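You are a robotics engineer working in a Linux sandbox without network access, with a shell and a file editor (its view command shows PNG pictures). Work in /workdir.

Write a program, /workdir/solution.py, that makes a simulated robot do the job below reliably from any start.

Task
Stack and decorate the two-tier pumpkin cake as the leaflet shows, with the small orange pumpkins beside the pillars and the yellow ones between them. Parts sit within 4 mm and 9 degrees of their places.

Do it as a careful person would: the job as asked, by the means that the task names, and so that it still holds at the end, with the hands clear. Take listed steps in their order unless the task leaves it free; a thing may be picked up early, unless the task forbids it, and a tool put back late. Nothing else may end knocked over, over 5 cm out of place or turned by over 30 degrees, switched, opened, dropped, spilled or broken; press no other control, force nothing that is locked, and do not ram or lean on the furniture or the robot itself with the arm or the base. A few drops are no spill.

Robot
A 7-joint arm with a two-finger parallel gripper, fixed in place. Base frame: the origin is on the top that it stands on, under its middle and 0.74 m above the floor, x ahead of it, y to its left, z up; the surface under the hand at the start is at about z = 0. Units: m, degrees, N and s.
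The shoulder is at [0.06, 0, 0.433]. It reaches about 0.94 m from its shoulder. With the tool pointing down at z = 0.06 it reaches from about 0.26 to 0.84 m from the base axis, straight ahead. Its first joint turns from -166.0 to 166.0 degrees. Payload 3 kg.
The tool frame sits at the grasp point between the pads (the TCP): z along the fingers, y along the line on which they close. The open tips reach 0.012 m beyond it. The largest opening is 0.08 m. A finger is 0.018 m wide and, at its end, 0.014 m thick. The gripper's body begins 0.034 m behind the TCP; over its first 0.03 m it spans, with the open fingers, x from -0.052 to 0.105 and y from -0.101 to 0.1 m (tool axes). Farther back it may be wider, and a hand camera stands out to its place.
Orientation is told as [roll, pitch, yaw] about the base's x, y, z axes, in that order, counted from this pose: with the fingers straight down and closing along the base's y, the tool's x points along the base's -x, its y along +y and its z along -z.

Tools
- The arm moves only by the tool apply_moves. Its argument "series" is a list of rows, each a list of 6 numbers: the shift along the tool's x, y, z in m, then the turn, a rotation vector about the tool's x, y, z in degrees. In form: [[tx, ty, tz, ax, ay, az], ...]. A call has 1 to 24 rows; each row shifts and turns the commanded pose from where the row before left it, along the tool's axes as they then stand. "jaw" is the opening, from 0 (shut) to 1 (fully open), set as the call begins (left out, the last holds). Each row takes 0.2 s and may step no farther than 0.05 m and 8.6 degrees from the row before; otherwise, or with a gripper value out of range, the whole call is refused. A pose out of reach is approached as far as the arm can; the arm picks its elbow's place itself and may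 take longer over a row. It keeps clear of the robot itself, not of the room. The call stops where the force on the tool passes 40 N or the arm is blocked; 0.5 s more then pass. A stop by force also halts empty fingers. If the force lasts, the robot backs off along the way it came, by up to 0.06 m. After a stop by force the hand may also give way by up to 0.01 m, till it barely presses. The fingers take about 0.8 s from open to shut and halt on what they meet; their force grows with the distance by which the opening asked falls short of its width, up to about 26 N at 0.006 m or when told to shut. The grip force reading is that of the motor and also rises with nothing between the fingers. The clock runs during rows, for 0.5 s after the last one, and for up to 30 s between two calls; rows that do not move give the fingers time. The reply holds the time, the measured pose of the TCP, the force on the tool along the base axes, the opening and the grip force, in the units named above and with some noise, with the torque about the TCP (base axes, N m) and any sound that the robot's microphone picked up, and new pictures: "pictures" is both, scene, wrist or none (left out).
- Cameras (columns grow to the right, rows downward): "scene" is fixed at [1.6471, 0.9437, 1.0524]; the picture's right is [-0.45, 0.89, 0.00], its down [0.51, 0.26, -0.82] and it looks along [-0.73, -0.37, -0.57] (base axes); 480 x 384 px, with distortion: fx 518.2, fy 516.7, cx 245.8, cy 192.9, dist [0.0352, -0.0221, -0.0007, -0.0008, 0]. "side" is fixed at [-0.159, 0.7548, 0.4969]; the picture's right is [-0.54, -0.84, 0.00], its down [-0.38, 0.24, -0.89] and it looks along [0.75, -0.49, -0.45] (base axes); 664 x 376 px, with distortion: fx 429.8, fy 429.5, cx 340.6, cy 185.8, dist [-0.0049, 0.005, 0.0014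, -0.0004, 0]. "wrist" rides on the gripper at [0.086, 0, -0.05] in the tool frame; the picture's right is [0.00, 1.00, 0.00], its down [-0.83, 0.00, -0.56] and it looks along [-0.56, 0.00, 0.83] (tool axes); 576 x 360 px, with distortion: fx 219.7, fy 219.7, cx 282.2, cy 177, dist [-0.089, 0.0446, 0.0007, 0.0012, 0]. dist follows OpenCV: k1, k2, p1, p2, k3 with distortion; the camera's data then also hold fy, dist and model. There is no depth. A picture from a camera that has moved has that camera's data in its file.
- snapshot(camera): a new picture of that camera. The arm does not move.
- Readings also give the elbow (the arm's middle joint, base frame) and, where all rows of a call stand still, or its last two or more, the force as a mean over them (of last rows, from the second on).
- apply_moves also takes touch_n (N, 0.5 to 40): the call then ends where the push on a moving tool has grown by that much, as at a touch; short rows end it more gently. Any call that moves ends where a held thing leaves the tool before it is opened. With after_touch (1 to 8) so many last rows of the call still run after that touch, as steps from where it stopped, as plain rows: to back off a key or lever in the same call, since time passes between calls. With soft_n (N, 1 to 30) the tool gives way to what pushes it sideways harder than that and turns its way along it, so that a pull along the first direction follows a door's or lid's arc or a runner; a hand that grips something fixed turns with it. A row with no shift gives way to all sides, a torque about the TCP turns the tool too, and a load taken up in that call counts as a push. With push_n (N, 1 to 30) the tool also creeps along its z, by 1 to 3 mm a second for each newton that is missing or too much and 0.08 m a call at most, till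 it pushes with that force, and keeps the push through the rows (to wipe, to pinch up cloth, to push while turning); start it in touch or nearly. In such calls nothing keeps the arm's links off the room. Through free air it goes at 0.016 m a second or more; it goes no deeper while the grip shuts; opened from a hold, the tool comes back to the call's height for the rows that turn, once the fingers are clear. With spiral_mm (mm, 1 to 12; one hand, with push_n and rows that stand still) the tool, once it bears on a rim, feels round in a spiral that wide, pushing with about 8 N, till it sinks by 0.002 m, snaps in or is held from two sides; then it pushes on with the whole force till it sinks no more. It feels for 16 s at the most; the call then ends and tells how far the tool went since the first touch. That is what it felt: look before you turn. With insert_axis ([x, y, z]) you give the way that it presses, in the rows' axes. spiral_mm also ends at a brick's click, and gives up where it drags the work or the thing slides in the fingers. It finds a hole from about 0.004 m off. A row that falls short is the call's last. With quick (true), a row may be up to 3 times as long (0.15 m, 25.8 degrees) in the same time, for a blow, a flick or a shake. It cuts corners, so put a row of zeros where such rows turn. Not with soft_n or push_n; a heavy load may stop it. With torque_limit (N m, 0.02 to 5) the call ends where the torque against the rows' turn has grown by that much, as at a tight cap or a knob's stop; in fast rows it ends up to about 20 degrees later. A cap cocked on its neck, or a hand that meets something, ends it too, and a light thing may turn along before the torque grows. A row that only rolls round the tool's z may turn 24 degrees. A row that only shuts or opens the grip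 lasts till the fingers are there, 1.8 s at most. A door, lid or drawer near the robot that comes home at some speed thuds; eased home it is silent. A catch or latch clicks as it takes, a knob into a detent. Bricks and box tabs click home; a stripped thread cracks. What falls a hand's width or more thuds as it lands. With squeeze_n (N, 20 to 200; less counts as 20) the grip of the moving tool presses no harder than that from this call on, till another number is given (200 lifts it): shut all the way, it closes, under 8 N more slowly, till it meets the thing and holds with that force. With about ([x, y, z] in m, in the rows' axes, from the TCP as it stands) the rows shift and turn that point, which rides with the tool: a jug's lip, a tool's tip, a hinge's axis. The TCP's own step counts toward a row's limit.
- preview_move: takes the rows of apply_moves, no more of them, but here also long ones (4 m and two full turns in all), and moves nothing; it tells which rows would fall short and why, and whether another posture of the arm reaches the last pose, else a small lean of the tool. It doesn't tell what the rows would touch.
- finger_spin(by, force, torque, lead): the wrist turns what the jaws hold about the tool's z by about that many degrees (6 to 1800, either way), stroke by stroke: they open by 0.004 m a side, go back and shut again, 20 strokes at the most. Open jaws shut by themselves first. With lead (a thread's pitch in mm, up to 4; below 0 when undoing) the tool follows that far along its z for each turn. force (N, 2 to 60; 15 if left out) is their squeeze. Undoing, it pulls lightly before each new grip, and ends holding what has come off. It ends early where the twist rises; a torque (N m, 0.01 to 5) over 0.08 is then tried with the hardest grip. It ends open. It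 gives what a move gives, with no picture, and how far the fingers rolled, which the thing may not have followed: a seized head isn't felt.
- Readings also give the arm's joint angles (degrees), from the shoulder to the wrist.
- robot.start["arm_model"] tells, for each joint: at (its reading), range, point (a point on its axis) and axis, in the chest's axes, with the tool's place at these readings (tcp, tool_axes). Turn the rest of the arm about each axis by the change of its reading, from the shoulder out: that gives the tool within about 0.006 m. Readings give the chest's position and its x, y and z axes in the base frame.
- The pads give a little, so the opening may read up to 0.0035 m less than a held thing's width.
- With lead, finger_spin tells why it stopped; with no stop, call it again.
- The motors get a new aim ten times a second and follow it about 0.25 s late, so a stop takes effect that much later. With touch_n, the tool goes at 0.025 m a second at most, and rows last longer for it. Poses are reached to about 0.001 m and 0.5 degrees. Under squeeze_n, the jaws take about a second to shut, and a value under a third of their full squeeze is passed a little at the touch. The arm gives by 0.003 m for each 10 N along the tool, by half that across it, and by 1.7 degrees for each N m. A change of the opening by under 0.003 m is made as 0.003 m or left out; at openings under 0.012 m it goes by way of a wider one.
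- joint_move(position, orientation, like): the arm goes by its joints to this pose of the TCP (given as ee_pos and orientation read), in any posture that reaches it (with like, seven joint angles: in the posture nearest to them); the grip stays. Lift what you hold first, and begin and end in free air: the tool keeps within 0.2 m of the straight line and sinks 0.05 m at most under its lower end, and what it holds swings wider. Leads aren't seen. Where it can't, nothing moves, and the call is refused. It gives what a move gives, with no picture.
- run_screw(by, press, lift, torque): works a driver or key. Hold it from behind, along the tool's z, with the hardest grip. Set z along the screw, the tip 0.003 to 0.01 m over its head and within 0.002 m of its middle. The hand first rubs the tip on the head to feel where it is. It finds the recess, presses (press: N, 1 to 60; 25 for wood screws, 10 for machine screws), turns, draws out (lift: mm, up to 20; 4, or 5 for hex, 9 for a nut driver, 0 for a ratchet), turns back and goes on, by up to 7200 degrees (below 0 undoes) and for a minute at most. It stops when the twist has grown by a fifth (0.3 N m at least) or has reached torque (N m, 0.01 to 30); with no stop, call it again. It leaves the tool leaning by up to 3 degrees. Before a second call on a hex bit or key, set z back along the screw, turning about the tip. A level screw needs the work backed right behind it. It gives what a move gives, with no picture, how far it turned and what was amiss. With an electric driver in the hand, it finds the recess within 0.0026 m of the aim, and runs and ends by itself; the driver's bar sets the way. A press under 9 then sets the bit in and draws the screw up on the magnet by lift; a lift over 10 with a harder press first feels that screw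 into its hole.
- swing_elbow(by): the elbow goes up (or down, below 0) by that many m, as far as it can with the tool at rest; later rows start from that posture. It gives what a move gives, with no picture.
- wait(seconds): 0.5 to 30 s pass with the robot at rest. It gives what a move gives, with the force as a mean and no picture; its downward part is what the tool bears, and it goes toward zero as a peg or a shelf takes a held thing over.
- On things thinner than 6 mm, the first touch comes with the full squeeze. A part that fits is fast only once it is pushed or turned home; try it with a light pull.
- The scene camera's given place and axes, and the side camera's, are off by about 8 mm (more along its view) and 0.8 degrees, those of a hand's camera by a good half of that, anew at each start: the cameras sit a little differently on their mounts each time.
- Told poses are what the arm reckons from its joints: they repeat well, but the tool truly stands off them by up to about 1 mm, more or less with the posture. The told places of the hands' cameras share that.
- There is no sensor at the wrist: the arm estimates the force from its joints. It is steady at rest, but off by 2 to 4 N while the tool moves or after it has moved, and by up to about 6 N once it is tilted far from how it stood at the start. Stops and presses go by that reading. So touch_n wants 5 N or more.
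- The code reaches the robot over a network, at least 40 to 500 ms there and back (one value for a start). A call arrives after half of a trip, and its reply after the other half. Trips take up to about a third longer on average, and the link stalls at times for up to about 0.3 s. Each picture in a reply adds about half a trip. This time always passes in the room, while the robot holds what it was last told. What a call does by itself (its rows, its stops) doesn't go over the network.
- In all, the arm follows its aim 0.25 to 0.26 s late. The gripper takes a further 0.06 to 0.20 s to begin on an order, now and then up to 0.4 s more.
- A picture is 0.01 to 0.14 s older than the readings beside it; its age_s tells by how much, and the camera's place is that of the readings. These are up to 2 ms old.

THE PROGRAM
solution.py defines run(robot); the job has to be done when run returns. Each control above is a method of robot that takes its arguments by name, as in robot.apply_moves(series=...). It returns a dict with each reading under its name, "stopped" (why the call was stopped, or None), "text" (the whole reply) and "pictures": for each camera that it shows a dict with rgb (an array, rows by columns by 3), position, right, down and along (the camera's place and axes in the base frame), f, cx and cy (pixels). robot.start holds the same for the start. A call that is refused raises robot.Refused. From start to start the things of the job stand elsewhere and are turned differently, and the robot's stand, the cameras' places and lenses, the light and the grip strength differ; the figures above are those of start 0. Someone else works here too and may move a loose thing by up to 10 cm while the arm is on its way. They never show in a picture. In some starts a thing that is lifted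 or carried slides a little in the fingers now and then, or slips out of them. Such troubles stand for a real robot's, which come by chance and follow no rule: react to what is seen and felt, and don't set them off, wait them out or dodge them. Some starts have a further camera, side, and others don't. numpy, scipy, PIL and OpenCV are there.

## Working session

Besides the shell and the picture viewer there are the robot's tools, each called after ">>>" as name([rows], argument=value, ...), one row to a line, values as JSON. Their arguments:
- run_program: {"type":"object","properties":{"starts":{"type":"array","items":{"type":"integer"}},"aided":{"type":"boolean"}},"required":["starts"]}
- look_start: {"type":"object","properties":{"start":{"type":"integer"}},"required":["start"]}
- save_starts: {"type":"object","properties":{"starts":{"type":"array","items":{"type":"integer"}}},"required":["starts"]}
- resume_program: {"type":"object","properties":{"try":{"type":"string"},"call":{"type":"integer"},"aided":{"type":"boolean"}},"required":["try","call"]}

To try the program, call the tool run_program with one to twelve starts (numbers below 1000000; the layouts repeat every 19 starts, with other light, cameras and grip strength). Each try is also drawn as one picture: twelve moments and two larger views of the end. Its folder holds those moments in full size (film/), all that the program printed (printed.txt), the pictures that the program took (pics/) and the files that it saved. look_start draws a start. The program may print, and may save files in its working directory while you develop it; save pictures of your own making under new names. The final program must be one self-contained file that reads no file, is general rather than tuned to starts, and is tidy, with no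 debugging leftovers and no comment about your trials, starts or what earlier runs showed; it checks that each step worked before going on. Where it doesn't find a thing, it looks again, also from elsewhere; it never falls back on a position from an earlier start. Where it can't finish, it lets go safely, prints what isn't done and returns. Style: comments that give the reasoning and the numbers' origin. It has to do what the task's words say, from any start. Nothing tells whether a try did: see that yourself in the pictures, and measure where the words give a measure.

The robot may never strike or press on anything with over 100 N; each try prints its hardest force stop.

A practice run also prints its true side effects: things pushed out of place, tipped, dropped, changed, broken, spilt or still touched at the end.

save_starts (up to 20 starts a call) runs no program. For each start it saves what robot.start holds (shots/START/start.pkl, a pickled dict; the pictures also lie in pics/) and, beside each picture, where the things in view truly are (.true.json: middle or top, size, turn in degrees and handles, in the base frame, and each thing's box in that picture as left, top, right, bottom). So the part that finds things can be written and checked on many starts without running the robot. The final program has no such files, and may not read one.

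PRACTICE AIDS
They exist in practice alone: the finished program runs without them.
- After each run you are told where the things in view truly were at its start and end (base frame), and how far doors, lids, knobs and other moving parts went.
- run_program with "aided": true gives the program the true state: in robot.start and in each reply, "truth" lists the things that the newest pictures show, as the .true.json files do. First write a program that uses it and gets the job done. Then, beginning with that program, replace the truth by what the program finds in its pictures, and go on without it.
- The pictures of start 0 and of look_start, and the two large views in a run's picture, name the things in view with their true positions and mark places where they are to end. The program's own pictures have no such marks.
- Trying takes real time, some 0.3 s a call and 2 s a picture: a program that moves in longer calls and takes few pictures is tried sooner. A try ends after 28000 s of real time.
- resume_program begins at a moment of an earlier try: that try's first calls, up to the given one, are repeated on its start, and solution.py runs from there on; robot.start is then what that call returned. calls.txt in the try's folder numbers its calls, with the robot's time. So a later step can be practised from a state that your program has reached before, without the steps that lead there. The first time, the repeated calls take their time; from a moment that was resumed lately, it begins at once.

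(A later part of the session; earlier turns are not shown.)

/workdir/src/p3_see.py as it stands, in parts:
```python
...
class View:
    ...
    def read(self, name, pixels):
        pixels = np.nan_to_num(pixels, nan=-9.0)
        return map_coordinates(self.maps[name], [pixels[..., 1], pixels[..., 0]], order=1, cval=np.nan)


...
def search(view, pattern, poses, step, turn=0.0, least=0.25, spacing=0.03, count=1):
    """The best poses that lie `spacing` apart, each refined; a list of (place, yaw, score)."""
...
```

```bash
cd /workdir; cat > dev/t5.py <<'EOF'
import glob,re
for f in sorted(glob.glob('runs/2[012]*/all.txt')):
    L=open(f).read().split('\n')
    for i,l in enumerate(L[:-3]):
        if ' wait ' in L[i+1] and 'jaw 0.04' in l:
            def wf(l):
                m=re.search(r'\] ([\d.]+) ([\d.]+) ',l); return float(m[1])*1e3,float(m[2])
            w,F=wf(l); w2,F2=wf(L[i+1]); o=float(re.search(r'jaw ([\d.]+)',l)[1])*1e3
            t=lambda l: float(re.search(r' ([\d.]+) \[',l)[1])
            free=[wf(x)[0] for x in L[max(0,i-30):i] if 'jaw 0.04' in x][:1]
            st=re.search(r"'strength': ([\d.]+)",open(sorted(glob.glob(f[:-7]+'state*take_tier*'))[0]).read()) if glob.glob(f[:-7]+'state*take_tier*') else None
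            if 'stopped' in l or abs(w-w2)>0.7 or F>5 or 0: print(f[5:17],'order %.1f'%o,'free',free,'then %.1f %.1fN'%(w,F),'later %.1f %.1fN'%(w2,F2),'dt %.1f'%(t(l)-t(L[i-1])),'STOP'*('stopped' in l),st and st[1])
            else: n=globals().get('n',0)+1; globals().setdefault('S',[]).append((float(st[1]) if st else 0,round(w2-o,1),round(t(l)-t(L[i-1]),1)))
print(n,sorted(S))
EOF
python3 dev/t5.py
```

```text
217_start285 order 47.3 free [46.9] then 46.3 5.0N later 46.1 3.9N dt 1.5 STOP 20.4
218_start291 order 47.4 free [47.1] then 46.5 3.0N later 46.5 3.7N dt 1.3 STOP 35.9
221_start326 order 47.1 free [46.699999999999996] then 45.6 5.4N later 45.4 5.3N dt 1.4 STOP 30.7
223_start334 order 47.4 free [47.1] then 46.4 3.3N later 46.4 3.8N dt 1.6 STOP 20.8
223_start345 order 47.1 free [46.5] then 42.6 16.5N later 47.1 1.9N dt 1.7 STOP 31.1
223_start345 order 45.4 free [45.0] then 39.6 13.5N later 45.9 1.6N dt 1.7 STOP 31.1
223_start345 order 43.1 free [42.6] then 41.7 3.5N later 42.0 4.2N dt 1.7 STOP 31.1
105 [(19.6, 1.3, 1.6), (19.8, 1.1, 1.8), (20.7, 0.8, 1.5), (20.8, 1.0, 1.9), (21.1, 1.9, 1.6), (21.3, 1.0, 2.0), (21.8, 1.1, 2.3), (22.0, 0.8, 2.0), (22.1, 0.8, 2.0), (22.1, 0.9, 1.6), (22.3, 1.2, 1.6), (22.5, 0.9, 1.9), (22.6, 0.9, 1.8), (22.8, 1.1, 1.7), (22.8, 1.2, 1.9), (22.9, 0.9, 1.5), (22.9, 0.9, 1.6), (22.9, 0.9, 1.7), (23.1, 0.9, 2.0), (23.5, 0.8, 1.7), (23.5, 0.9, 1.7), (24.0, 0.9, 1.8), (24.0, 0.9, 1.8), (24.2, 0.9, 1.7), (24.7, 0.8, 2.0), (25.1, 1.1, 1.6), (25.3, 0.7, 1.8), (25.9, 0.7, 1.7), (26.0, 0.9, 1.6), (26.0, 1.0, 1.7), (26.2, 0.6, 1.6), (26.8, 0.7, 1.7), (26.9, 1.0, 1.7), (27.0, 0.6, 1.7), (27.1, 0.8, 1.6), (27.3, 0.7, 1.8), (27.7, 0.5, 1.7), (28.1, 0.7, 2.0), (28.5, 0.7, 1.8), (29.5, 0.8, 1.6), (29.8, 0.5, 1.6), (29.9, 0.6, 1.8), (29.9, 1.0, 1.5),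 (30.1, 0.9, 1.5), (30.2, 0.9, 1.7), (30.6, 0.6, 2.0), (31.5, 0.8, 1.7), (31.6, 0.8, 1.9), (31.9, 0.9, 2.3), (32.1, 0.5, 1.5), (32.1, 0.6, 1.6), (32.8, 0.5, 1.7), (32.9, 0.6, 1.6), (33.1, 0.3, 1.6), (33.1, 0.6, 1.7), (33.8, 0.5, 1.6), (34.6, 0.5, 1.7), (35.0, 0.6, 1.6), (35.1, 0.3, 1.9), (35.1, 0.4, 1.7), (35.1, 0.4, 1.9), (35.3, 0.5, 1.5), (35.4, 0.6, 1.6), (35.4, 0.6, 1.9), (35.8, 0.1, 2.0), (35.8, 0.5, 1.7), (36.1, 0.4, 1.9), (36.1, 0.4, 2.0), (36.4, 0.4, 1.6), (36.5, 0.6, 1.9), (36.8, 0.4, 1.5), (36.8, 0.6, 1.7), (36.9, 0.5, 1.6), (37.0, 0.3, 1.6), (37.0, 0.3, 1.8), (37.5, 0.4, 1.8), (37.8, 0.5, 1.7), (37.8, 0.5, 1.8), (38.1, 0.6, 1.7), (38.4, 0.6, 1.4), (38.8, 0.4, 1.7), (38.9, 0.2, 1.8), (39.0, 0.5, 1.8), (39.1, 0.5, 1.9), (39.3, 0.5, 1.7), (39.4, 0.4, 1.6), (39.4, 0.4, 1.7), (39.7, 0.5, 1.7), (39.9, 0.3, 1.8), (40.8, 0.3, 1.9), (41.2, 0.3, 1.8), (41.2, 0.3, 1.8), (41.3, 0.3, 1.7), (41.8, 0.4, 1.7), (41.8, 0.4, 1.8), (41.9, 0.4, 1.7), (41.9, 0.5, 2.0), (42.6, 0.2, 1.7), (42.9, 0.3, 1.6), (43.5, 0.5, 1.7), (43.8, 0.2, 1.8), (44.1, 0.4, 1.6), (44.2, 0.5, 1.5), (44.2, 0.5, 1.7), (45.0, 0.6, 1.6)]
```

```bash
cd /workdir; ls; wc -l src/*.py; grep -n "def " src/p4_job.py src/p5_run.py
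```

```text
__pycache__
dev
pics
runs
shots
solution.py
src
src_sandwich
start0
    57 src/p0_kit.py
   214 src/p1_arm.py
   253 src/p2_plan.py
   697 src/p3_see.py
   364 src/p4_job.py
   712 src/p5_run.py
  2297 total
src/p4_job.py:13:def part_balls(grip):
src/p4_job.py:22:def finger_balls(opening):
src/p4_job.py:29:def sight_balls(target, camera=CAMERA, first=0.02):
src/p4_job.py:36:def way_out(R):
src/p4_job.py:44:    def __init__(self):
src/p4_job.py:54:    def hole(self, place):
src/p4_job.py:59:    def drums(self):
src/p4_job.py:67:    def card(self):
src/p4_job.py:70:    def top(self, hole):
src/p4_job.py:74:    def has_room(self, kind, middle):
src/p4_job.py:78:    def obstacles(self, skip=None, sink=None, floor=BOARD_TOP, more=()):
src/p4_job.py:98:def view_ways(points, distance, slants, balls, earlier=(), toward=None):
src/p4_job.py:114:def taking(grip, grasp, R, rise, cost, sight=(), leave=0.05):
src/p4_job.py:123:def pick_ways(kind, spot, axis=UP):
src/p4_job.py:135:def lean_of(axis):
src/p4_job.py:143:def awkwardness(grip):
src/p4_job.py:156:def fallen_holds(kind, tip, axis):
src/p4_job.py:175:def fallen_ways(kind, tip, axis):
src/p4_job.py:188:def laying_ways(grip, patches, found_at):
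src/p4_job.py:194:    def depth(balls, lean):
src/p4_job.py:197:    def upset(lean, resting):
src/p4_job.py:214:def upright(grip, yaw):
src/p4_job.py:224:def sinking(grip, over, R, top):
src/p4_job.py:232:def set_ways(grip, hole, top):
src/p4_job.py:271:def tier_balls(held):
src/p4_job.py:279:def heel_pose(middle, azimuth, reach, height, pitch):
src/p4_job.py:285:def scoop_poses(middle, azimuth):
src/p4_job.py:295:def push_ways(middle, goal):
src/p4_job.py:322:def stack_poses(held, cake, pillar):
src/p4_job.py:336:def carry_poses(first, last, height):
src/p4_job.py:347:def tier_ways(board, cake):
src/p5_run.py:8:    def __init__(self, robot):
src/p5_run.py:20:    def load(self):
src/p5_run.py:25:    def check_hold(self):
src/p5_run.py:37:    def follow(self, motion):
src/p5_run.py:51:    def go(self, p, R, **options):
src/p5_run.py:54:    def plan(self, ways, obstacles, what, least=0.001):
src/p5_run.py:60:    def travel(self, way):
src/p5_run.py:65:    def back_off(self):
src/p5_run.py:73:    def past_the_hand(self, picture, hidden=()):
src/p5_run.py:77:    def view(self, hidden=()):
src/p5_run.py:82:    def look_at(self, points, distance, slants, earlier=None, toward=None, hidden=()):
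src/p5_run.py:92:    def glance(self):
src/p5_run.py:98:    def overview(self):
src/p5_run.py:121:    def calibrate(self):
src/p5_run.py:138:    def locate_cake(self):
src/p5_run.py:155:    def missing(self):
src/p5_run.py:161:    def look_at_boards(self):
src/p5_run.py:183:    def survey(self):
src/p5_run.py:195:    def pick(self, kind):
src/p5_run.py:220:    def doubt(self, spot, why):
src/p5_run.py:228:    def take(self, way, fallen=False):
src/p5_run.py:250:    def fallen_candidates(self, kind, spots):
src/p5_run.py:270:    def inspect(self, kind, middle, yaw, ground):
src/p5_run.py:277:    def find_fallen(self, kind):
src/p5_run.py:290:    def pick_up(self, place):
src/p5_run.py:313:    def laying_way(self):
src/p5_run.py:323:    def check_holders(self, kind):
src/p5_run.py:338:    def sight_held_part(self):
src/p5_run.py:354:    def sight_hole(self, view, place):
src/p5_run.py:368:    def setting_way(self, place):
src/p5_run.py:372:    def come_over(self, place):
src/p5_run.py:392:    def slide(self):
src/p5_run.py:395:    def enters(self, over, R):
src/p5_run.py:414:    def lower_in(self, place, hole, R):
src/p5_run.py:432:    def set_in(self, place):
src/p5_run.py:450:    def confirm(self, place):
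src/p5_run.py:465:    def add_part(self, place):
src/p5_run.py:479:    def measure_tier(self):
src/p5_run.py:491:    def overhang_tier(self, azimuth):
src/p5_run.py:511:    def sight_held_tier(self):
src/p5_run.py:524:    def scoop_tier(self):
src/p5_run.py:550:    def sandwich_force(self):
src/p5_run.py:559:    def take_tier(self):
src/p5_run.py:578:    def return_tier(self):
src/p5_run.py:593:    def carry_tier(self, pose, height):
src/p5_run.py:600:    def seat_tier(self, journey):
src/p5_run.py:624:    def stack_tier(self):
src/p5_run.py:636:    def return_poses(self):
src/p5_run.py:640:    def lower_back(self):
src/p5_run.py:654:    def put_back(self):
src/p5_run.py:669:    def get_clear(self, empty_handed):
src/p5_run.py:678:    def attempt(self, step, *arguments):
src/p5_run.py:691:    def give_up(self, trouble):
src/p5_run.py:699:    def run(self):
src/p5_run.py:711:def run(robot):
```

```bash
cd /workdir; cat src/p5_run.py
```

```text
# ----------------------------------------------------------------------------------- the job

class Job:
    ATTEMPTS = 9        # at each step; a pumpkin that falls upended may take five of them

    def __init__(self, robot):
        self.robot, self.arm, self.table = robot, Arm(robot), Table()
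        self.planner = Planner(self.arm)
        self.mount, self.calibrated = np.zeros(6), False
        self.held = None        # a Grip or a HeldTier
        self.origin = None      # the Way by which the held thing was taken, up to the last pose passed
        self.lost_at = None     # where a part left the hand or was last seen lying
        self.doubted = []       # where a part seemed to wait, but didn't
        self.sandwich, self.strength = SANDWICH, 26.0       # the full squeeze; the pillars' grips tell it anew

    # ------------------------------------------------------------------------------ moving

    def load(self):
        if self.held is None:
            return []
        return [part_balls(self.held) if isinstance(self.held, Grip) else tier_balls(self.held)]

    def check_hold(self):
        """A hard part keeps the jaws apart (the pads give by up to 5 mm); the soft tier is checked by sight."""
        grip, width = self.held, self.arm.width
        if not isinstance(grip, Grip) or -0.006 < width - 2 * grip.kind.radius < 0.003:
            return
        if grip.kind not in (ORANGE, YELLOW) or not 0.001 < width < 0.005:
            self.held, self.lost_at = None, self.arm.p
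            raise Trouble(f'the {grip.kind.name} is not in the fingers')
        if not grip.by_stem:        # its body has slid past the pads, which takes 2 cm
            self.held = grip._replace(tip=self.origin.note.tip - 0.02 * grip.axis, by_stem=True)
            raise Trouble(f'the {grip.kind.name} hangs by its stem')

    def follow(self, motion):
        """A stop for a lost thing also comes when it has only slid; then the move goes on."""
        for _ in range(3):
            stopped = motion()
            self.check_hold()
            if not stopped:
                return
            if 'left the tool' not in stopped:
                break
            if isinstance(self.held, HeldTier) and self.sandwich_force() < 0.3 * SANDWICH_FORCE:
                self.held = None
                raise Trouble('the small tier slipped out of the grip')
        raise Trouble(f'the arm was stopped ({stopped})')

    def go(self, p, R, **options):
        self.follow(lambda: self.arm.move(p, R, **options))

    def plan(self, ways, obstacles, what, least=0.001):
        way = self.planner.best(ways, obstacles, least)
        if way is None:
            raise Trouble(f'there is no free way to {what}')
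        return way

    def travel(self, way):
        balls = np.vstack([hand_balls(self.arm.width), *self.load()])
        low = isinstance(self.held, Grip) and self.held.kind not in RODS    # a rod may hang lower than is known
        self.follow(lambda: self.planner.travel(way, self.table.obstacles(), balls, bool(self.held), low))

    def back_off(self):
        """Out from between things after a step has failed; a hand that is high up is clear already."""
        arm = self.arm
        if self.table.obstacles().gap(posed(np.vstack([hand_balls(arm.width), *self.load()]), arm.p, arm.R)) < 0.01:
            arm.move(arm.p + 0.04 * (UP if self.held else way_out(arm.R)), arm.R, step=0.005)

    # ----------------------------------------------------------------------------- looking

    def past_the_hand(self, picture, hidden=()):
        carried = finger_balls(self.arm.width) + self.load()
        return View(picture, self.mount, [posed(balls, self.arm.p, self.arm.R) for balls in carried] + list(hidden))

    def view(self, hidden=()):
        picture = self.arm.picture()
        self.check_hold()
        return self.past_the_hand(picture, hidden)

    def look_at(self, points, distance, slants, earlier=None, toward=None, hidden=()):
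        """Goes where the points are in view, but not to an `earlier` place of the camera."""
        earlier = [] if earlier is None else earlier
        balls = np.vstack([hand_balls(self.arm.width), *self.load()])
        ways = view_ways(points, distance, slants, balls, earlier, toward)
        self.travel(self.plan(ways, self.table.obstacles(), 'look from', least=0.012))
        view = self.view(hidden)
        earlier.append(view.origin)
        return view

    def glance(self):
        """A first idea of the cake and the leaflet from the fixed camera, good to about 2 cm."""
        view = View(self.robot.start['pictures']['scene'])
        for middle, _, _ in search(view, CAKE_PATTERN, grid([0.3, 0], 0.75, 0.02), 0.02, least=0.7):
            self.table.cake, self.table.leaflet = Disc(middle, 0.0), find_leaflet(view, middle, least=0.55)

    def overview(self):
        """From high up: the cake roughly, the leaflet and the two boards; sweeps the table if need be."""
        table, earlier = self.table, []
        sweep = [0.5 * heading(azimuth) for azimuth in (0, 35, -35, 70, -70)]
        middle = table.cake.middle if table.cake else sweep.pop(0)
        for _ in range(9):
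            points = circle(0.25, 0.03)
            if table.leaflet:       # the boards lie left and right of the cake, as the leaflet faces it
                points = points * [0.8, 1.5, 1] @ turned('z', table.leaflet.yaw).T
            view = self.look_at(middle + points, 0.46, (5, 15, -10), earlier)
            found = search(view, CAKE_FROM_ABOVE, grid(middle, 0.3, 0.015), 0.015, least=0.6)
            if found:
                middle = found[0][0]
                table.leaflet = (find_leaflet(view, middle, table.leaflet) or find_leaflet(view, middle)
                                 or table.leaflet)
                table.patches = blue_patches(view, middle)
                if table.leaflet and len(table.patches) == 2:
                    table.cake = Disc(middle, table.cake.yaw if table.cake else 0.0)
                    return view
            elif sweep:
                middle = sweep.pop(0)
        raise Trouble('the cake, the leaflet and the two boards were not all found')

    def calibrate(self):
        """The hand's camera is up to 1 cm off its told place; the cake's holes, seen from four sides, tell how."""
        table, views, cakes = self.table, [], []
        for turn, slant in ((-70, 28), (70, 28), (0, 38), (0, -10), (-35, 10), (35, 10)):
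            view = self.look_at(table.cake.middle + circle(0.09, CAKE_TOP), 0.21, (slant,),
                                toward=azimuth_of(table.cake.middle) + turn)
            cake = find_cake(view, table.cake.middle, 0.04, table.filled)
            if cake:
                views, cakes = views + [view], cakes + [cake]
            if len(views) == 4:
                mount, cake, misfit = calibrate(views, cakes, table.filled)
                if misfit < 1.2:
                    self.mount, self.calibrated, table.cake = mount, True, cake
                    return
                break
        raise Trouble("the cake's holes were not seen in the same places from four sides")

    def locate_cake(self):
        """By its marks; once the small tier covers those, by the topmost hole."""
        table, earlier = self.table, []
        for _ in range(3):
            top = table.stacked[-1][1] if table.stacked else CAKE_TOP
            view = self.look_at(table.cake.middle + circle(0.09, top), 0.23, (5, 18), earlier)
            if table.stacked:
                radius = PICK_HOLE if len(table.stacked) == 1 else STICK_HOLE
                hole = find_hole(view, at_height(table.cake.middle, top), radius, 0.025)
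                cake = None if hole is None else table.cake._replace(middle=at_height(hole, 0))
            else:
                cake = find_cake(view, table.cake.middle, 0.12, table.filled)
            if cake:
                table.cake = cake
                return
        raise Trouble('the cake is not where it was')

    def missing(self):
        """The kinds of which fewer are known than the cake still needs."""
        needed = [place.kind for place in PLACES + TOPPINGS if place not in self.table.filled]
        known = [kind for kind, _ in self.table.waiting] + ([self.held.kind] if isinstance(self.held, Grip) else [])
        return [kind for kind in set(needed) if known.count(kind) < needed.count(kind)]

    def look_at_boards(self):
        """Finds the parts and the small tier; looks from other sides while something is missing."""
        table, earlier = self.table, []
        table.waiting, table.tier = [], None
        # What stands on the cake must not be taken for a part on a board behind it.
        cake = [np.c_[np.vstack([circle(r, z) for z in (0, top)]) + [x, y, 0], np.zeros(24)]
                for x, y, r, _, top in table.drums()]
        for patch in table.patches * 4:
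            points = np.vstack([patch[::3], patch[::7] + 0.09 * UP])
            view = self.look_at(points, 0.3, (15, 5, -15, 28), earlier, hidden=cake)
            poses = on_blue(view, grid(patch.mean(axis=0), 0.2, 0.003))
            for shape, count in ((PILLAR, 3), (LARGE, 1), (ORANGE, 6), (STICK, 1)):
                for kind, spot in find_parts(view, shape, poses, count):
                    if all(apart(spot, other) > 0.03 for _, other in table.waiting):
                        table.waiting.append((kind, spot))
            if table.tier is None and not table.stacked:
                table.tier = find_tier(view, patch.mean(axis=0), 0.15)
                if table.tier is not None:
                    table.board = find_board(view, table.tier) or table.board
            if not self.missing() and (table.stacked or table.tier is not None and table.board):
                return

    def survey(self):
        view = self.overview()
        if self.calibrated:
            self.locate_cake()
        else:
            self.calibrate()
            view.remount(self.mount)
            self.table.leaflet = find_leaflet(view, self.table.cake.middle, self.table.leaflet) or self.table.leaflet
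        self.look_at_boards()

    # ------------------------------------------------------------------- the upright parts

    def pick(self, kind):
        table, arm = self.table, self.arm
        least = -0.002 if kind is STICK else 0.001      # under the robot's plate a finger may have to brush it
        options = [(self.planner.best(pick_ways(kind, spot), table.obstacles(skip=spot), least), spot)
                   for other, spot in table.waiting if other is kind]
        way, spot = min(options, key=lambda option: option[0].cost if option[0] else np.inf)
        if way is None:
            self.doubt(spot, f'there is no free way to the {kind.name}')
        arm.jaws(kind.opening)
        self.travel(way)
        # Measured again from the very posture that takes it, so that the arm's own errors cancel.
        view, holders = self.view(), [spot] + [p for _, p in table.holders if apart(p, spot) < 0.03]
        found = next(filter(None, (find_in_holder(view, kind, holder) for holder in holders)), None)
        if found is None:
            self.doubt(spot, f'the {kind.name} is not where it was')
        place, axis = found
        table.waiting = [entry for entry in table.waiting if entry[1] is not spot]
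        table.holders.append((kind, place))
        if axis is UP:
            way = way._replace(poses=[(p + place - spot, R) for p, R in way.poses])
        else:
            way = self.plan(pick_ways(kind, place, axis), table.obstacles(skip=place), f'the leaning {kind.name}')
            self.travel(way)
        self.take(way)

    def doubt(self, spot, why):
        """What is taken for a waiting part a second time, and again isn't one, may be a fallen one."""
        self.table.waiting = [entry for entry in self.table.waiting if entry[1] is not spot]
        if any(apart(spot, other) < 0.02 for other in self.doubted):
            self.lost_at = spot
        self.doubted.append(spot)
        raise Trouble(why)

    def take(self, way, fallen=False):
        """Beside a fallen part the fingers feel their way, and may meet the ground a little early."""
        arm, kind, (grasp, R) = self.arm, way.note.kind, way.poses[2]
        self.go(*way.poses[1])
        if fallen:
            arm.move(grasp, R, step=0.003, touch_n=10)
            if np.linalg.norm(grasp - arm.p) > 0.005:
                raise Trouble(f'the fingers did not get down beside the {kind.name}')
            way = way._replace(note=way.note._replace(tip=way.note.tip + R.T @ (grasp - arm.p)))
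            for opening in np.linspace(way.note.opening, 2 * kind.radius + 0.003, 3)[1:]:
                arm.jaws(opening)       # a finger that arrives at full speed flings it away
        else:
            self.go(grasp, R, step=0.008)
        # The full squeeze cracks cinnamon, and would shoot a slipping pumpkin out like a pip.
        arm.jaws(0.0, squeeze_n=200 if kind is PILLAR else 20)
        self.held, self.origin = way.note, way
        self.check_hold()
        if kind is PILLAR:
            self.strength = arm.squeeze
        self.go(*way.poses[3], step=0.006)
        self.go(*way.poses[4])

    def fallen_candidates(self, kind, spots):
        """What looks like that part and is not a known thing: (middle, yaw, the height that it lies on).

        The gold card's shaded rim looks just like the stick, so that is left out too.
        """
        table, earlier = self.table, []
        for spot in spots:
            try:
                view = self.look_at(at_height(spot, 0) + circle(0.18, 0), 0.36, (5, 15, 28), earlier)
            except Trouble:
                continue
            grounds = [(spot, 0.22, BOARD_TOP / 2), (table.cake.middle, CAKE_RADIUS, CAKE_TOP)]
            rim = (*table.cake.middle[:2], GOLD_RADIUS + 0.01, 0, 0.02)
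            things = table.obstacles(floor=0.0, more=[rim] * (kind is STICK))
            for middle, reach, ground in grounds + [(table.cake.middle, TIER_RADIUS, TIER_TOP)] * bool(table.stacked):
                found = find_lying(view, kind, middle, reach, ground)
                for p, yaw in sorted(found, key=lambda pose: apart(pose[0], spot)):
                    if apart(p, middle) < reach and things.gap(sight_balls(p, view.origin, 0.0)) > -0.002:
                        yield p, yaw, ground

    def inspect(self, kind, middle, yaw, ground):
        """A candidate from three sides; returns its pose, or None if it isn't that part, and the views."""
        earlier, sides = [], (yaw if kind in RODS else azimuth_of(middle)) + np.array([-90, 90, 0])
        views = [self.look_at(middle + circle(0.06, 0), 0.19, (32, 22, 12), earlier, side) for side in sides]
        sightings = [(view, *found) for view in views for found in find_lying(view, kind, middle, 0.02, ground)[:1]]
        return fit_lying(kind, *zip(*sightings)) if len(sightings) > 1 else None, views

    def find_fallen(self, kind):
< truncated lines 278-415 >
...e."""
        table, arm, kind = self.table, self.arm, place.kind
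        aim = hole - R @ self.held.tip
        self.go(aim + 0.02 * UP, R, step=0.01)
        self.follow(lambda: arm.align(aim + 0.008 * UP, R, self.held.tip))
        tries = aim + NEAR_MISSES @ turned('z', azimuth_of(np.cross(R[:, 1], UP))).T
        over = next((p for p in [aim, *tries] if self.enters(p, R)), None)      # twice at the aim: a reading may stray
        if over is None:
            raise Trouble(f'the {kind.name} did not go into its hole')
        depth = sinking(self.held, over, R, table.top(table.hole(place)))
        arm.move(over - depth * UP, R, step=0.0012, touch_n=6)
        self.check_hold()
        # From 2 cm deep on it is guided, and slips on when let go; a slide in the grip makes the depth less sure.
        if over[2] - arm.p[2] < min(depth / 2, 0.02 + self.slide()):
            self.go(over + 0.008 * UP, R, step=0.005)
            raise Trouble(f'the {kind.name} stuck in its hole')

    def set_in(self, place):
        """Returns whether the part is then seen in its place."""
        table, arm, kind = self.table, self.arm, place.kind
        hole, R = self.come_over(place)
        try:
            self.lower_in(place, hole, R)
        except Trouble:
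            if self.held and not self.held.by_stem:     # else it slipped right over its hole, and may have gone in
                raise
        self.held = self.lost_at = None
        arm.jaws(kind.opening - 0.004 * (kind is not STICK))
        table.filled.add(place)
        if not place.ring:
            table.stacked.append((kind.radius, seated_top(kind, hole[2])))
        self.go(arm.aim[0] - 0.03 * R[:, 2], R, step=0.01)
        self.go(arm.aim[0] + 0.03 * UP, R)
        return stands_in(self.view(), kind, hole)

    def confirm(self, place):
        """Looks from elsewhere. A hole counts as taken, and is kept clear of, till it is seen empty."""
        table, kind, earlier = self.table, place.kind, []
        hole = table.hole(place)
        for _ in range(3):
            view = self.look_at(hole + circle(0.04, 0.02), 0.2, (30, 40), earlier)
            if stands_in(view, kind, hole):
                return
            if find_hole(view, hole, HOLES[kind], 0.002) is not None:
                table.filled.remove(place)
                del table.stacked[len(table.stacked) - (not place.ring):]
                self.lost_at = hole
                break
        raise Trouble(f'the {kind.name} does not stand in its hole')

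    def add_part(self, place):
        if place in self.table.filled:
            return self.confirm(place)
        if self.held is None and place.kind in self.missing():
            self.check_holders(place.kind)
        if self.held is None and self.lost_at is None and any(kind is place.kind for kind, _ in self.table.waiting):
            self.pick(place.kind)
        elif self.held is None:
            self.pick_up(place)
        if not self.set_in(place):
            self.confirm(place)

    # ---------------------------------------------------------------------- the small tier

    def measure_tier(self):
        """The tier and its board in one picture, so that the one is known well against the other."""
        table, earlier = self.table, []
        for _ in range(3):
            points = table.board.middle + board_edges(0.01, 3)[0] @ turned('z', table.board.yaw).T
            view = self.look_at(points, 0.3, (10, 0, 25), earlier)
            tier, board = find_tier(view, table.board.middle, 0.03), find_board(view, table.board.middle)
            if tier is not None and board:
                table.tier, table.board = tier, board
                return
        raise Trouble('the small tier is not on its pedestal')

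    def overhang_tier(self, azimuth):
        table, short = self.table, 0.0
        for pushes in range(5):
            goal = table.board.middle + OVERHANG * heading(azimuth)
            if apart(table.tier, goal) < 0.002:
                return
            # Leaning fingers meet the rounded edge late; a second push makes up for what the first fell short by.
            ahead = unit(at_height(goal - table.tier, 0))
            way = self.plan(push_ways(table.tier, goal + short * ahead), table.obstacles(), 'the small tier')
            self.arm.jaws(PUSH_OPENING)
            self.travel(way)
            self.follow(lambda: self.arm.align(*way.poses[1]))
            self.go(*way.poses[2], step=0.002)
            for pose in way.poses[3:]:
                self.go(*pose)
            self.arm.jaws(FULL_OPENING)
            self.measure_tier()
            short = 0.0 if pushes % 2 else np.clip((goal - table.tier) @ ahead, 0, 0.004)
        raise Trouble('the small tier did not slide to the edge of its pedestal')

    def sight_held_tier(self):
        """Measures the tier in the grip; returns a view of what lies beyond it."""
        arm, picture = self.arm, self.arm.picture()
        view = View(picture, self.mount, [posed(balls, arm.p, arm.R) for balls in finger_balls(arm.width)])
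        for droop, out in ((0, 0), (8, 0.002), (0, 0.008), (14, 0.006)):     # it turns about the lower pad's tip
            turn, pivot = turned('x', droop), np.array([0, self.held.middle[1], 0.012])
            middle = pivot + turn @ (self.held.middle + [0, 0, out] - pivot)
            fit = fit_tier(view, arm.p + arm.R @ middle, arm.R @ turn @ self.held.axis, squashed=0.13)
            if fit:
                self.held = self.held._replace(middle=arm.R.T @ (fit[0] - arm.p), axis=arm.R.T @ fit[1])
                return self.past_the_hand(picture)
        raise Trouble('the small tier is not seen in the grip')

    def scoop_tier(self):
        """Brings the lower finger under the plate; returns the journey, its first poses and the jaws' order."""
        table, arm = self.table, self.arm
        arm.jaws(FULL_OPENING, squeeze_n=200)
        self.measure_tier()
        # The hand's model is generous at its lower end, which has to come within a hair of the table.
        obstacles = table.obstacles(skip=table.board.middle, floor=-0.01)
        way = self.plan(tier_ways(table.board, table.cake), obstacles, 'the small tier', least=0.0005)
        azimuth = way.note.azimuth
        self.overhang_tier(azimuth)
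        # The jaws jerk on by several mm if something soft leaves them short of their order.
        order = arm.order_rounded_down(self.sandwich - JAW_GIVE * SANDWICH_FORCE / self.strength)
        self.travel(way)
        self.follow(lambda: arm.align(*scoop_poses(table.board.middle, azimuth)[1]))
        fit = fit_tier(self.view(), at_height(table.tier, PEDESTAL_TOP), UP, (SANDWICH - self.sandwich) / TIER_HEIGHT)
        if fit is None:
            raise Trouble('the small tier is not where it was')
        # Sideways the hand lines up with the tier; ahead it is the pedestal that limits it.
        overhang = (table.tier - table.board.middle) @ heading(azimuth)
        poses = scoop_poses(fit[0] - overhang * heading(azimuth), azimuth)
        for pose in poses[2:5]:
            self.go(*pose, step=0.004)
        for pose in poses[5:len(SCOOP) + 1]:
            self.go(*pose, step=0.002, turn=1.0)
        return way.note, poses, order

    def sandwich_force(self):
        """A single reading is off by up to 0.7 N."""
        self.arm.wait(1.5)
        forces = []
        for _ in range(6):
            self.arm.stay()
            forces.append(self.arm.squeeze)
        return np.mean(forces)

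    def take_tier(self):
        """The grip is tried in small lifts, while the tier's far edge would still come down on the pedestal."""
        journey, poses, order = self.scoop_tier()
        self.arm.jaws(order)
        self.held, self.origin = WELL_HELD._replace(offset=journey.offset), Way(0.0, poses[:len(SCOOP) + 1], None)
        self.table.tier = None
        force = self.sandwich_force()
        firm = force > 0.7 * SANDWICH_FORCE
        for pose in poses[len(SCOOP) + 1:]:
            if not firm:
                self.sandwich -= max(0.001, round((SANDWICH_FORCE - force) / SPONGE_STIFFNESS, 3))
                raise Trouble('the small tier sits loosely in the grip')
            self.origin.poses.append(pose)
            self.go(*pose, step=0.003 if pose is not poses[-1] else 0.01, turn=1.5)
            self.sight_held_tier()
            # Farther out than 45 mm the pad is on the cake's rounded edge, and it works its way out.
            firm = self.held.middle[2] < 0.045 and self.held.axis[1] > np.cos(np.radians(4.5))
        return journey

    def return_tier(self):
        """Back onto the pedestal, and out the way that the hand came."""
        arm, poses = self.arm, self.origin.poses
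        if apart(arm.p, poses[-1][0]) > 0.02:
            self.carry_tier(poses[-1], max(arm.p[2], poses[-1][0][2]))
        for pose in poses[:len(SCOOP) - 1:-1]:
            arm.move(*pose, step=0.004, turn=1.5)
        self.held = None
        arm.jaws(TIER_HEIGHT + 0.001)
        back = 0.0035 * unit(at_height(-arm.R[:, 2], 0))    # else the opening finger may land on the pedestal's rim
        self.go(arm.aim[0] + back, arm.aim[1])
        arm.jaws(FULL_OPENING)
        for p, R in poses[len(SCOOP) - 1::-1]:
            self.go(p + back, R, step=0.005, turn=1.5)

    def carry_tier(self, pose, height):
        """In slow rows: a joint move jolts enough to work it loose."""
        for p, R in carry_poses((self.arm.p, self.arm.R), pose, height) + [pose]:
            if self.planner.posture(p, R, self.arm.q) is None:
                raise Trouble('there is no free way for the small tier')
            self.go(p, R, step=0.005, turn=1.7)

    def seat_tier(self, journey):
        """Returns whether the tier is then seen in its place."""
        table, arm = self.table, self.arm
        self.carry_tier(stack_poses(self.held, table.cake, journey.pillar)[0], journey.height)
        # The tier and the pillars' mouths in one picture: the camera's errors are the same for both.
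        mouths = sight_marks(self.sight_held_tier(), table.cake, table.filled)
        if len(mouths) < 2:
            raise Trouble('the pillars are not where they were')
        shift = at_height(np.mean([p - table.hole(place) for place, p in mouths.items()], axis=0), 0)
        cake = table.cake._replace(middle=table.cake.middle + shift)
        poses = stack_poses(self.held, cake, journey.pillar)
        self.follow(lambda: arm.align(*poses[1]))
        for pose in poses[2:len(LOWER)]:
            self.go(*pose, step=0.002)
        self.held = None
        arm.jaws(FULL_OPENING)
        table.stacked.append((TIER_RADIUS, TIER_TOP))
        for pose in poses[len(LOWER):-2]:
            self.go(*pose, step=0.003, turn=1.5)
        self.go(*poses[-2], step=0.01)
        view = self.view()
        self.go(*poses[-1])
        return sits_on_pillars(view, cake)

    def stack_tier(self):
        table, earlier = self.table, []
        if not table.stacked:
            self.locate_cake()
            if self.seat_tier(self.take_tier()):
                return
        points = table.cake.middle + circle(TIER_RADIUS, PILLAR_TOP + TIER_HEIGHT / 2)
        if not any(sits_on_pillars(self.look_at(points, 0.2, (55, 45), earlier), table.cake) for _ in range(3)):
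            raise Trouble('the small tier does not sit on its pillars')

    # ---------------------------------------------------------------------------- the whole

    def return_poses(self):
        """The poses by which the held part was taken, for its tip as it now sits in the grip."""
        return [(p - R @ (self.held.tip - self.origin.note.tip), R) for p, R in self.origin.poses]

    def lower_back(self):
        """Feels for the held part's holder, or for the board; returns the shift at which it got down, or None."""
        above = Way(0.0, self.return_poses()[-1:], self.origin.balls[-1:])
        self.travel(self.plan([above], self.table.obstacles(), 'put it down', least=-0.01))
        if self.held.kind in RODS:      # its tip shows better against the board than against the icing
            self.sight_held_part()
        (grasp, R), (lifted, _) = self.return_poses()[2:4]
        for shift in NEAR_MISSES:
            self.go(lifted + shift, R, step=0.006)
            self.arm.move(grasp + shift, R, step=0.002, touch_n=10)
            if self.arm.p[2] < grasp[2] + 0.006:
                return shift
        return None

    def put_back(self):
        """Takes the held part back to its holder; one that had fallen is laid down so that it can be taken better."""
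        arm, shift = self.arm, NEAR_MISSES[0]
        if np.linalg.norm(arm.p - self.return_poses()[2][0]) > 0.008:       # else it has hardly left its place
            shift = self.lower_back()
        if shift is None:       # let go on its holder's rim, it would topple off the table
            self.go(*self.return_poses()[-1])
            self.origin = self.laying_way() or self.origin
            shift = self.lower_back()
        poses, planned = self.return_poses(), self.origin.note
        self.held, self.lost_at = None, None if (arm.R @ planned.axis)[2] > 0.97 else arm.p
        arm.jaws(planned.opening)
        for p, R in poses[1::-1]:
            self.go(p + (0 if shift is None else shift), R, step=0.005)

    def get_clear(self, empty_handed):
        if isinstance(self.held, HeldTier):
            self.return_tier()
        if self.held and self.held.by_stem:
            self.put_back()
        self.back_off()
        if self.held and empty_handed:
            self.put_back()

    def attempt(self, step, *arguments):
        """After a trouble everything is looked at anew, as things may have been moved; a lost part is sought first."""
        for failures in range(self.ATTEMPTS):
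            try:
                if failures:
                    self.get_clear(empty_handed=failures % 2 == 0)
                if (failures or not self.table.patches) and self.lost_at is None:
                    self.survey()
                return step(*arguments)
            except Exception as trouble:    # also a refused call, or a picture that upsets a fit
                last = trouble
        raise Trouble(last)

    def give_up(self, trouble):
        try:
            self.get_clear(empty_handed=True)
        except Exception as further:
            print(f'Could not put the held thing back: {further}.')
        left = [place.kind.name for place in PLACES + TOPPINGS if place not in self.table.filled]
        print(f'Stopped: {trouble}. Not done:', ', '.join(left + ['small tier'] * (not self.table.stacked)))

    def run(self):
        self.glance()
        try:
            for place in PLACES:
                self.attempt(self.add_part, place)
            self.attempt(self.stack_tier)
            for place in TOPPINGS:
                self.attempt(self.add_part, place)
        except Trouble as trouble:
            self.give_up(trouble)


def run(robot):
    Job(robot).run()
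```

```bash
cd /workdir; cat src/p1_arm.py src/p0_kit.py
```

```text
"""Stacks and decorates the two-tier pumpkin cake, in the leaflet's order.

Lengths are in m, angles in degrees, forces in N; places are in the base frame, table at z = 0.
Sizes of the kit and of the hand are fixed; every place is found anew in the pictures.
"""
import contextlib
import functools
import itertools
from collections import namedtuple

import cv2
import numpy as np
from scipy.ndimage import gaussian_filter1d, map_coordinates
from scipy.optimize import least_squares
from scipy.spatial.transform import Rotation

UP = np.array([0.0, 0.0, 1.0])
FINGERS_DOWN = np.diag([-1.0, 1.0, -1.0])   # the tool's axes at orientation [0, 0, 0]
FULL_OPENING = 0.08


class Trouble(Exception):
    """A step did not work; the caller looks again and retries, or gives up."""


# ---------------------------------------------------------------------------------- geometry

def heading(azimuth):
    return np.array([np.cos(np.radians(azimuth)), np.sin(np.radians(azimuth)), 0.0])


def azimuth_of(v):
    return np.degrees(np.arctan2(v[1], v[0]))


def tilt_of(axis):
    return np.degrees(np.arccos(np.clip(axis[2], -1, 1)))


def wrap(angle, period=360.0):
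    return (angle + period / 2) % period - period / 2


def at_height(point, z):
    return np.array([point[0], point[1], z])


def apart(a, b):
    """Distance seen from above."""
    return np.hypot(a[0] - b[0], a[1] - b[1])


def unit(v):
    return v / np.linalg.norm(v, axis=-1, keepdims=True)


def turned(axis, angle):
    return Rotation.from_euler(axis, angle, degrees=True).as_matrix()


def leaning(yaw, lean):
    """Tool axes with level jaws and the fingers tipped by `lean` from straight down toward `yaw`."""
    return turned('z', yaw) @ turned('y', -lean) @ FINGERS_DOWN


def sideways(azimuth, pitch):
    """Tool axes with one finger above the other, coming from `azimuth`, `pitch` below level."""
    out, s, c = heading(azimuth), np.sin(np.radians(pitch)), np.cos(np.radians(pitch))
    y, z = c * UP - s * out, -c * out - s * UP
    return np.stack([np.cross(y, z), y, z], axis=1)


# --------------------------------------------------------------------------------------- arm

class Kinematics:
    """The arm as robot.start describes it; used to pick postures and to check their paths."""

    def __init__(self, start):
        model, axes = start['arm_model'], np.array(start['chest axes']).T
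        origin = np.array(start['chest position'])
        self.q0 = np.array(model['at'])
        self.low, self.high = np.array(model['range']).T
        self.points = np.array(model['point']) @ axes.T + origin
        self.axes = unit(np.array(model['axis']) @ axes.T)
        self.tcp = axes @ model['tcp'] + origin
        self.tool = Rotation.from_matrix(axes @ np.array(model['tool_axes']).T).as_matrix()

    def forward(self, q):
        """The tool's place and axes, and each joint's point and axis."""
        turns = Rotation.from_rotvec(self.axes * np.radians(q - self.q0)[:, None]).as_matrix()
        R, shift = np.eye(3), np.zeros(3)
        points, axes = np.empty((7, 3)), np.empty((7, 3))
        for i in range(7):
            points[i], axes[i] = R @ self.points[i] + shift, R @ self.axes[i]
            R = R @ turns[i]
            shift = points[i] - R @ self.points[i]
        return R @ self.tcp + shift, R @ self.tool, points, axes

    def inverse(self, p, R, seed):
        """Damped least squares; the spare joint keeps the elbow up and the joints off their ends."""
        q = np.array(seed, float)
        for i in range(60):
            place, tool, points, axes = self.forward(q)
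            error = np.r_[p - place, 0.3 * Rotation.from_matrix(R @ tool.T).as_rotvec()]
            if i > 14 and np.linalg.norm(error) < 2e-4:
                return q
            jacobian = np.vstack([np.cross(axes, place - points).T, 0.3 * axes.T])
            inverse = jacobian.T @ np.linalg.inv(jacobian @ jacobian.T + 1e-4 * np.eye(6))
            wish = 0.5 * (np.exp((self.low - q) / 8) - np.exp((q - self.high) / 8))
            wish[2] -= 0.8 * np.radians(q[2])
            change = inverse @ error + (i < 14) * (wish - inverse @ (jacobian @ wish))
            change *= min(1.0, 0.3 / (np.abs(change).max() + 1e-9))
            q = np.clip(q + np.degrees(change), self.low + 1, self.high - 1)
        return None

    def seeds(self, p, R):
        """First guesses: the arm turned toward the point, the wrist straight or bent either way."""
        toward = azimuth_of(p - self.points[0])
        if abs(R[2, 1]) > 0.7:
            left = np.sign(wrap(azimuth_of(R[:, 2]) - toward))
            return [np.array([toward - 10 * left, 50, 0, 100, 90 * left, 60, -90 + 35 * left])]
        roll = (toward - azimuth_of(R[:, 1]) + 90 + 225) % 360 - 225
        return [np.array([toward, 20, 0, 125, 0, 45, roll])]

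    def margin(self, q):
        return min((q - self.low).min(), (self.high - q).min())


def rows_between(p0, R0, p, R, step, turn):
    spin = Rotation.from_matrix(R0.T @ R).as_rotvec()
    count = max(1, int(np.ceil(max(np.linalg.norm(p - p0) / step, np.degrees(np.linalg.norm(spin)) / turn))))
    frames = [R0 @ Rotation.from_rotvec(spin * i / count).as_matrix() for i in range(count)]
    return [np.r_[frame.T @ (p - p0) / count, np.degrees(spin) / count].tolist() for frame in frames]


class Arm:
    """The robot's calls, with poses in the base frame."""

    def __init__(self, robot):
        self.robot, self.reply = robot, robot.start
        self.aim = self.p, self.R       # the commanded pose, from which the rows count
        self.trim = np.zeros(3)         # what has to be added to an aim for the tool to get there

    p = property(lambda self: np.array(self.reply['ee_pos']))
    R = property(lambda self: turned('xyz', self.reply['orientation']) @ FINGERS_DOWN)
    q = property(lambda self: np.array(self.reply['joint angles']))
    force = property(lambda self: np.array(self.reply['contact_force']))
    width = property(lambda self: self.reply['grip_width'])
    squeeze = property(lambda self: self.reply['grip_force'])

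    def move(self, p, R, step=0.02, turn=6.0, rest=0, **options):
        """Goes straight to the pose, `step` or `turn` per 0.2 s; returns why it was stopped, or None."""
        rows = rows_between(*self.aim, p + self.trim, R, step, turn) + [[0.0] * 6] * rest
        for first in range(0, len(rows), 24):
            self.reply = self.robot.apply_moves(series=rows[first:first + 24], **options)
            if self.reply['stopped']:
                self.aim, self.trim = (self.p, self.R), np.zeros(3)
                return self.reply['stopped']
        self.aim = p + self.trim, R
        return None

    def align(self, p, R, point=np.zeros(3)):
        """Goes to the pose and takes out what `point` (tool axes) is still off by, if over 0.4 mm."""
        stopped = self.move(p, R, step=0.006)
        for _ in range(2):
            error = p + R @ point - (self.p + self.R @ point)
            if stopped or np.linalg.norm(error) < 0.0004:
                break
            self.trim = self.trim + np.clip(error, -0.005, 0.005)
            stopped = self.move(p, R)
        return stopped

    def swing(self, p, R, q):
        """Goes by the joints to the pose, in the posture nearest to q."""
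        angles = Rotation.from_matrix(R @ FINGERS_DOWN).as_euler('xyz', degrees=True)
        self.reply = self.robot.joint_move(position=p.tolist(), orientation=angles.tolist(), like=q.tolist())
        self.aim = (self.p, self.R) if self.reply['stopped'] else (p, R)
        self.trim = np.zeros(3)
        return self.reply['stopped']

    def stay(self, rows=1, **options):
        self.reply = self.robot.apply_moves(series=[[0.0] * 6] * rows, **options)
        if self.reply['stopped']:
            self.aim, self.trim = (self.p, self.R), np.zeros(3)

    def jaws(self, opening, **options):
        self.stay(3, jaw=float(np.clip(opening / FULL_OPENING, 0, 1)), **options)

    def order_rounded_down(self, opening):
        """The order near `opening` that the jaws, coming from fully open, overshoot the most.

        They stop on a grid of whole mm whose zero wanders from grip to grip; halving finds the
        order that is only just rounded down. The jaws must be in free air, and end open.
        """
        def reached(order):
            self.jaws(order)
            width = self.width
            self.jaws(FULL_OPENING)
            return width

        low, high, width = opening, opening + 0.001, reached(opening)
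        for _ in range(4):
            middle = (low + high) / 2
            low, high = (low, middle) if reached(middle) > width + 0.0005 else (middle, high)
        return low - 0.00003

    def wait(self, seconds):
        self.reply = self.robot.wait(seconds=seconds)

    def picture(self):
        """A still row first: a picture is up to 0.14 s older than the pose that comes with it."""
        self.stay(pictures='wrist')
        return self.reply['pictures']['wrist']


# ----------------------------------------------------------------------------------- the kit

BOARD_TOP = 0.012
CAKE_TOP, CAKE_RADIUS = 0.078, 0.103                  # the large tier, with its piped edge
GOLD_TOP, GOLD_RADIUS = 0.004, 0.122                  # the card under it
PILLAR_RING, PUMPKIN_RING = 0.045, 0.081              # the circles that its holes lie on
PILLAR_HOLE, PICK_HOLE, PILLAR_MOUTH, STICK_HOLE = 0.0082, 0.0029, 0.005, 0.0045    # radii
PILLAR_TOP = 0.127
PEDESTAL_TOP, PEDESTAL_RADIUS = 0.052, 0.03
PLATE_RADIUS, PLATE_THICKNESS = 0.068, 0.004          # the small tier's plate, with three pegs 12 mm long
TIER_RADIUS, TIER_HEIGHT = 0.047, 0.054               # the small tier, from the plate's underside
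TIER_TOP = PILLAR_TOP + TIER_HEIGHT
SPONGE_HEIGHTS = (0.013, 0.024, 0.026, 0.028, 0.030, 0.042, 0.044)
CREAM_EDGES = ((0.016, 1), (0.0214, -1), (0.0333, 1), (0.0387, -1))     # height; +1: the cream is above
TIER_BOARD = ((-0.115, -0.1), (0.185, 0.1))           # corners, from the pedestal, x toward the pillars
LEAFLET_SIZE, LEAFLET_LEAN, LEAFLET_TOP = np.array([0.42, 0.308]), 30.5, 0.27    # the tallest thing
# Behind the leaflet's lower edge: the front and the underside of a wall shelf, and the wall.
SHELF, WALL = (0.18, 0.68), (0.33, 0.0)

# A part that stands upright in a holder and goes upright into a hole. foot, top, holder (its rim)
# and grip (the TCP) are heights while it is in the holder; `sunk` is how deep it goes into its hole.
# The grip is deep, with pad to spare if the part slides in it. Leans: pillars stand at the edge of
# the reach, so the fingers point outward; for pumpkins the hand leans away from the pillars and the
# camera looks down on the hole; the stick stands close under the robot's plate and is taken almost
# from the side, with the pads' front half (`short`).
Kind = namedtuple('Kind', 'name radius foot top holder grip short sunk opening leans')
PILLAR = Kind('pillar', 0.008, 0.012, 0.127, 0.027, 0.113, 0.0, 0.066, 0.036, (15, 25, 35))
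ORANGE = Kind('orange pumpkin', 0.0125, 0.014, 0.058, 0.034, 0.046, 0.0, 0.020, 0.040, (-15, -22))
YELLOW = ORANGE._replace(name='yellow pumpkin')
LARGE = Kind('large pumpkin', 0.022, 0.014, 0.068, 0.034, 0.052, 0.0, 0.020, 0.060, (-15, -25, -35))
STICK = Kind('cinnamon stick', 0.004, 0.012, 0.052, 0.027, 0.041, 0.004, 0.014, 0.020, (-40, -48, -55, -62))
RODS = (PILLAR, STICK)              # alike at both ends
HOLES = {PILLAR: PILLAR_HOLE, ORANGE: PICK_HOLE, YELLOW: PICK_HOLE, LARGE: PICK_HOLE, STICK: STICK_HOLE}
ON_PICK, ON_FLANK, ON_STEM = 66, 90, 136        # a fallen pumpkin rests within 11 degrees of these tilts, or upended

# A hole in the large tier: the part that it takes, its circle and its azimuth from a pillar's hole.
Place = namedtuple('Place', 'kind ring angle')
PLACES = [Place(kind, ring, angle + offset)
          for kind, ring, offset in ((PILLAR, PILLAR_RING, 0), (ORANGE, PUMPKIN_RING, 0), (YELLOW, PUMPKIN_RING, 60))
          for angle in (0, 120, 240)]
TOPPINGS = [Place(LARGE, 0, 0), Place(STICK, 0, 0)]     # on the small tier, one in the other

Pose = namedtuple('Pose', 'middle yaw')


def seated_top(kind, height):
    """The height of a part's top when it stands in a hole whose rim is at `height`."""
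    return height - kind.sunk + kind.top - kind.foot


class Disc(Pose):
    """The large tier; yaw is the azimuth of a pillar's hole."""

    def hole(self, place):
        return at_height(self.middle + place.ring * heading(self.yaw + place.angle), CAKE_TOP)
```

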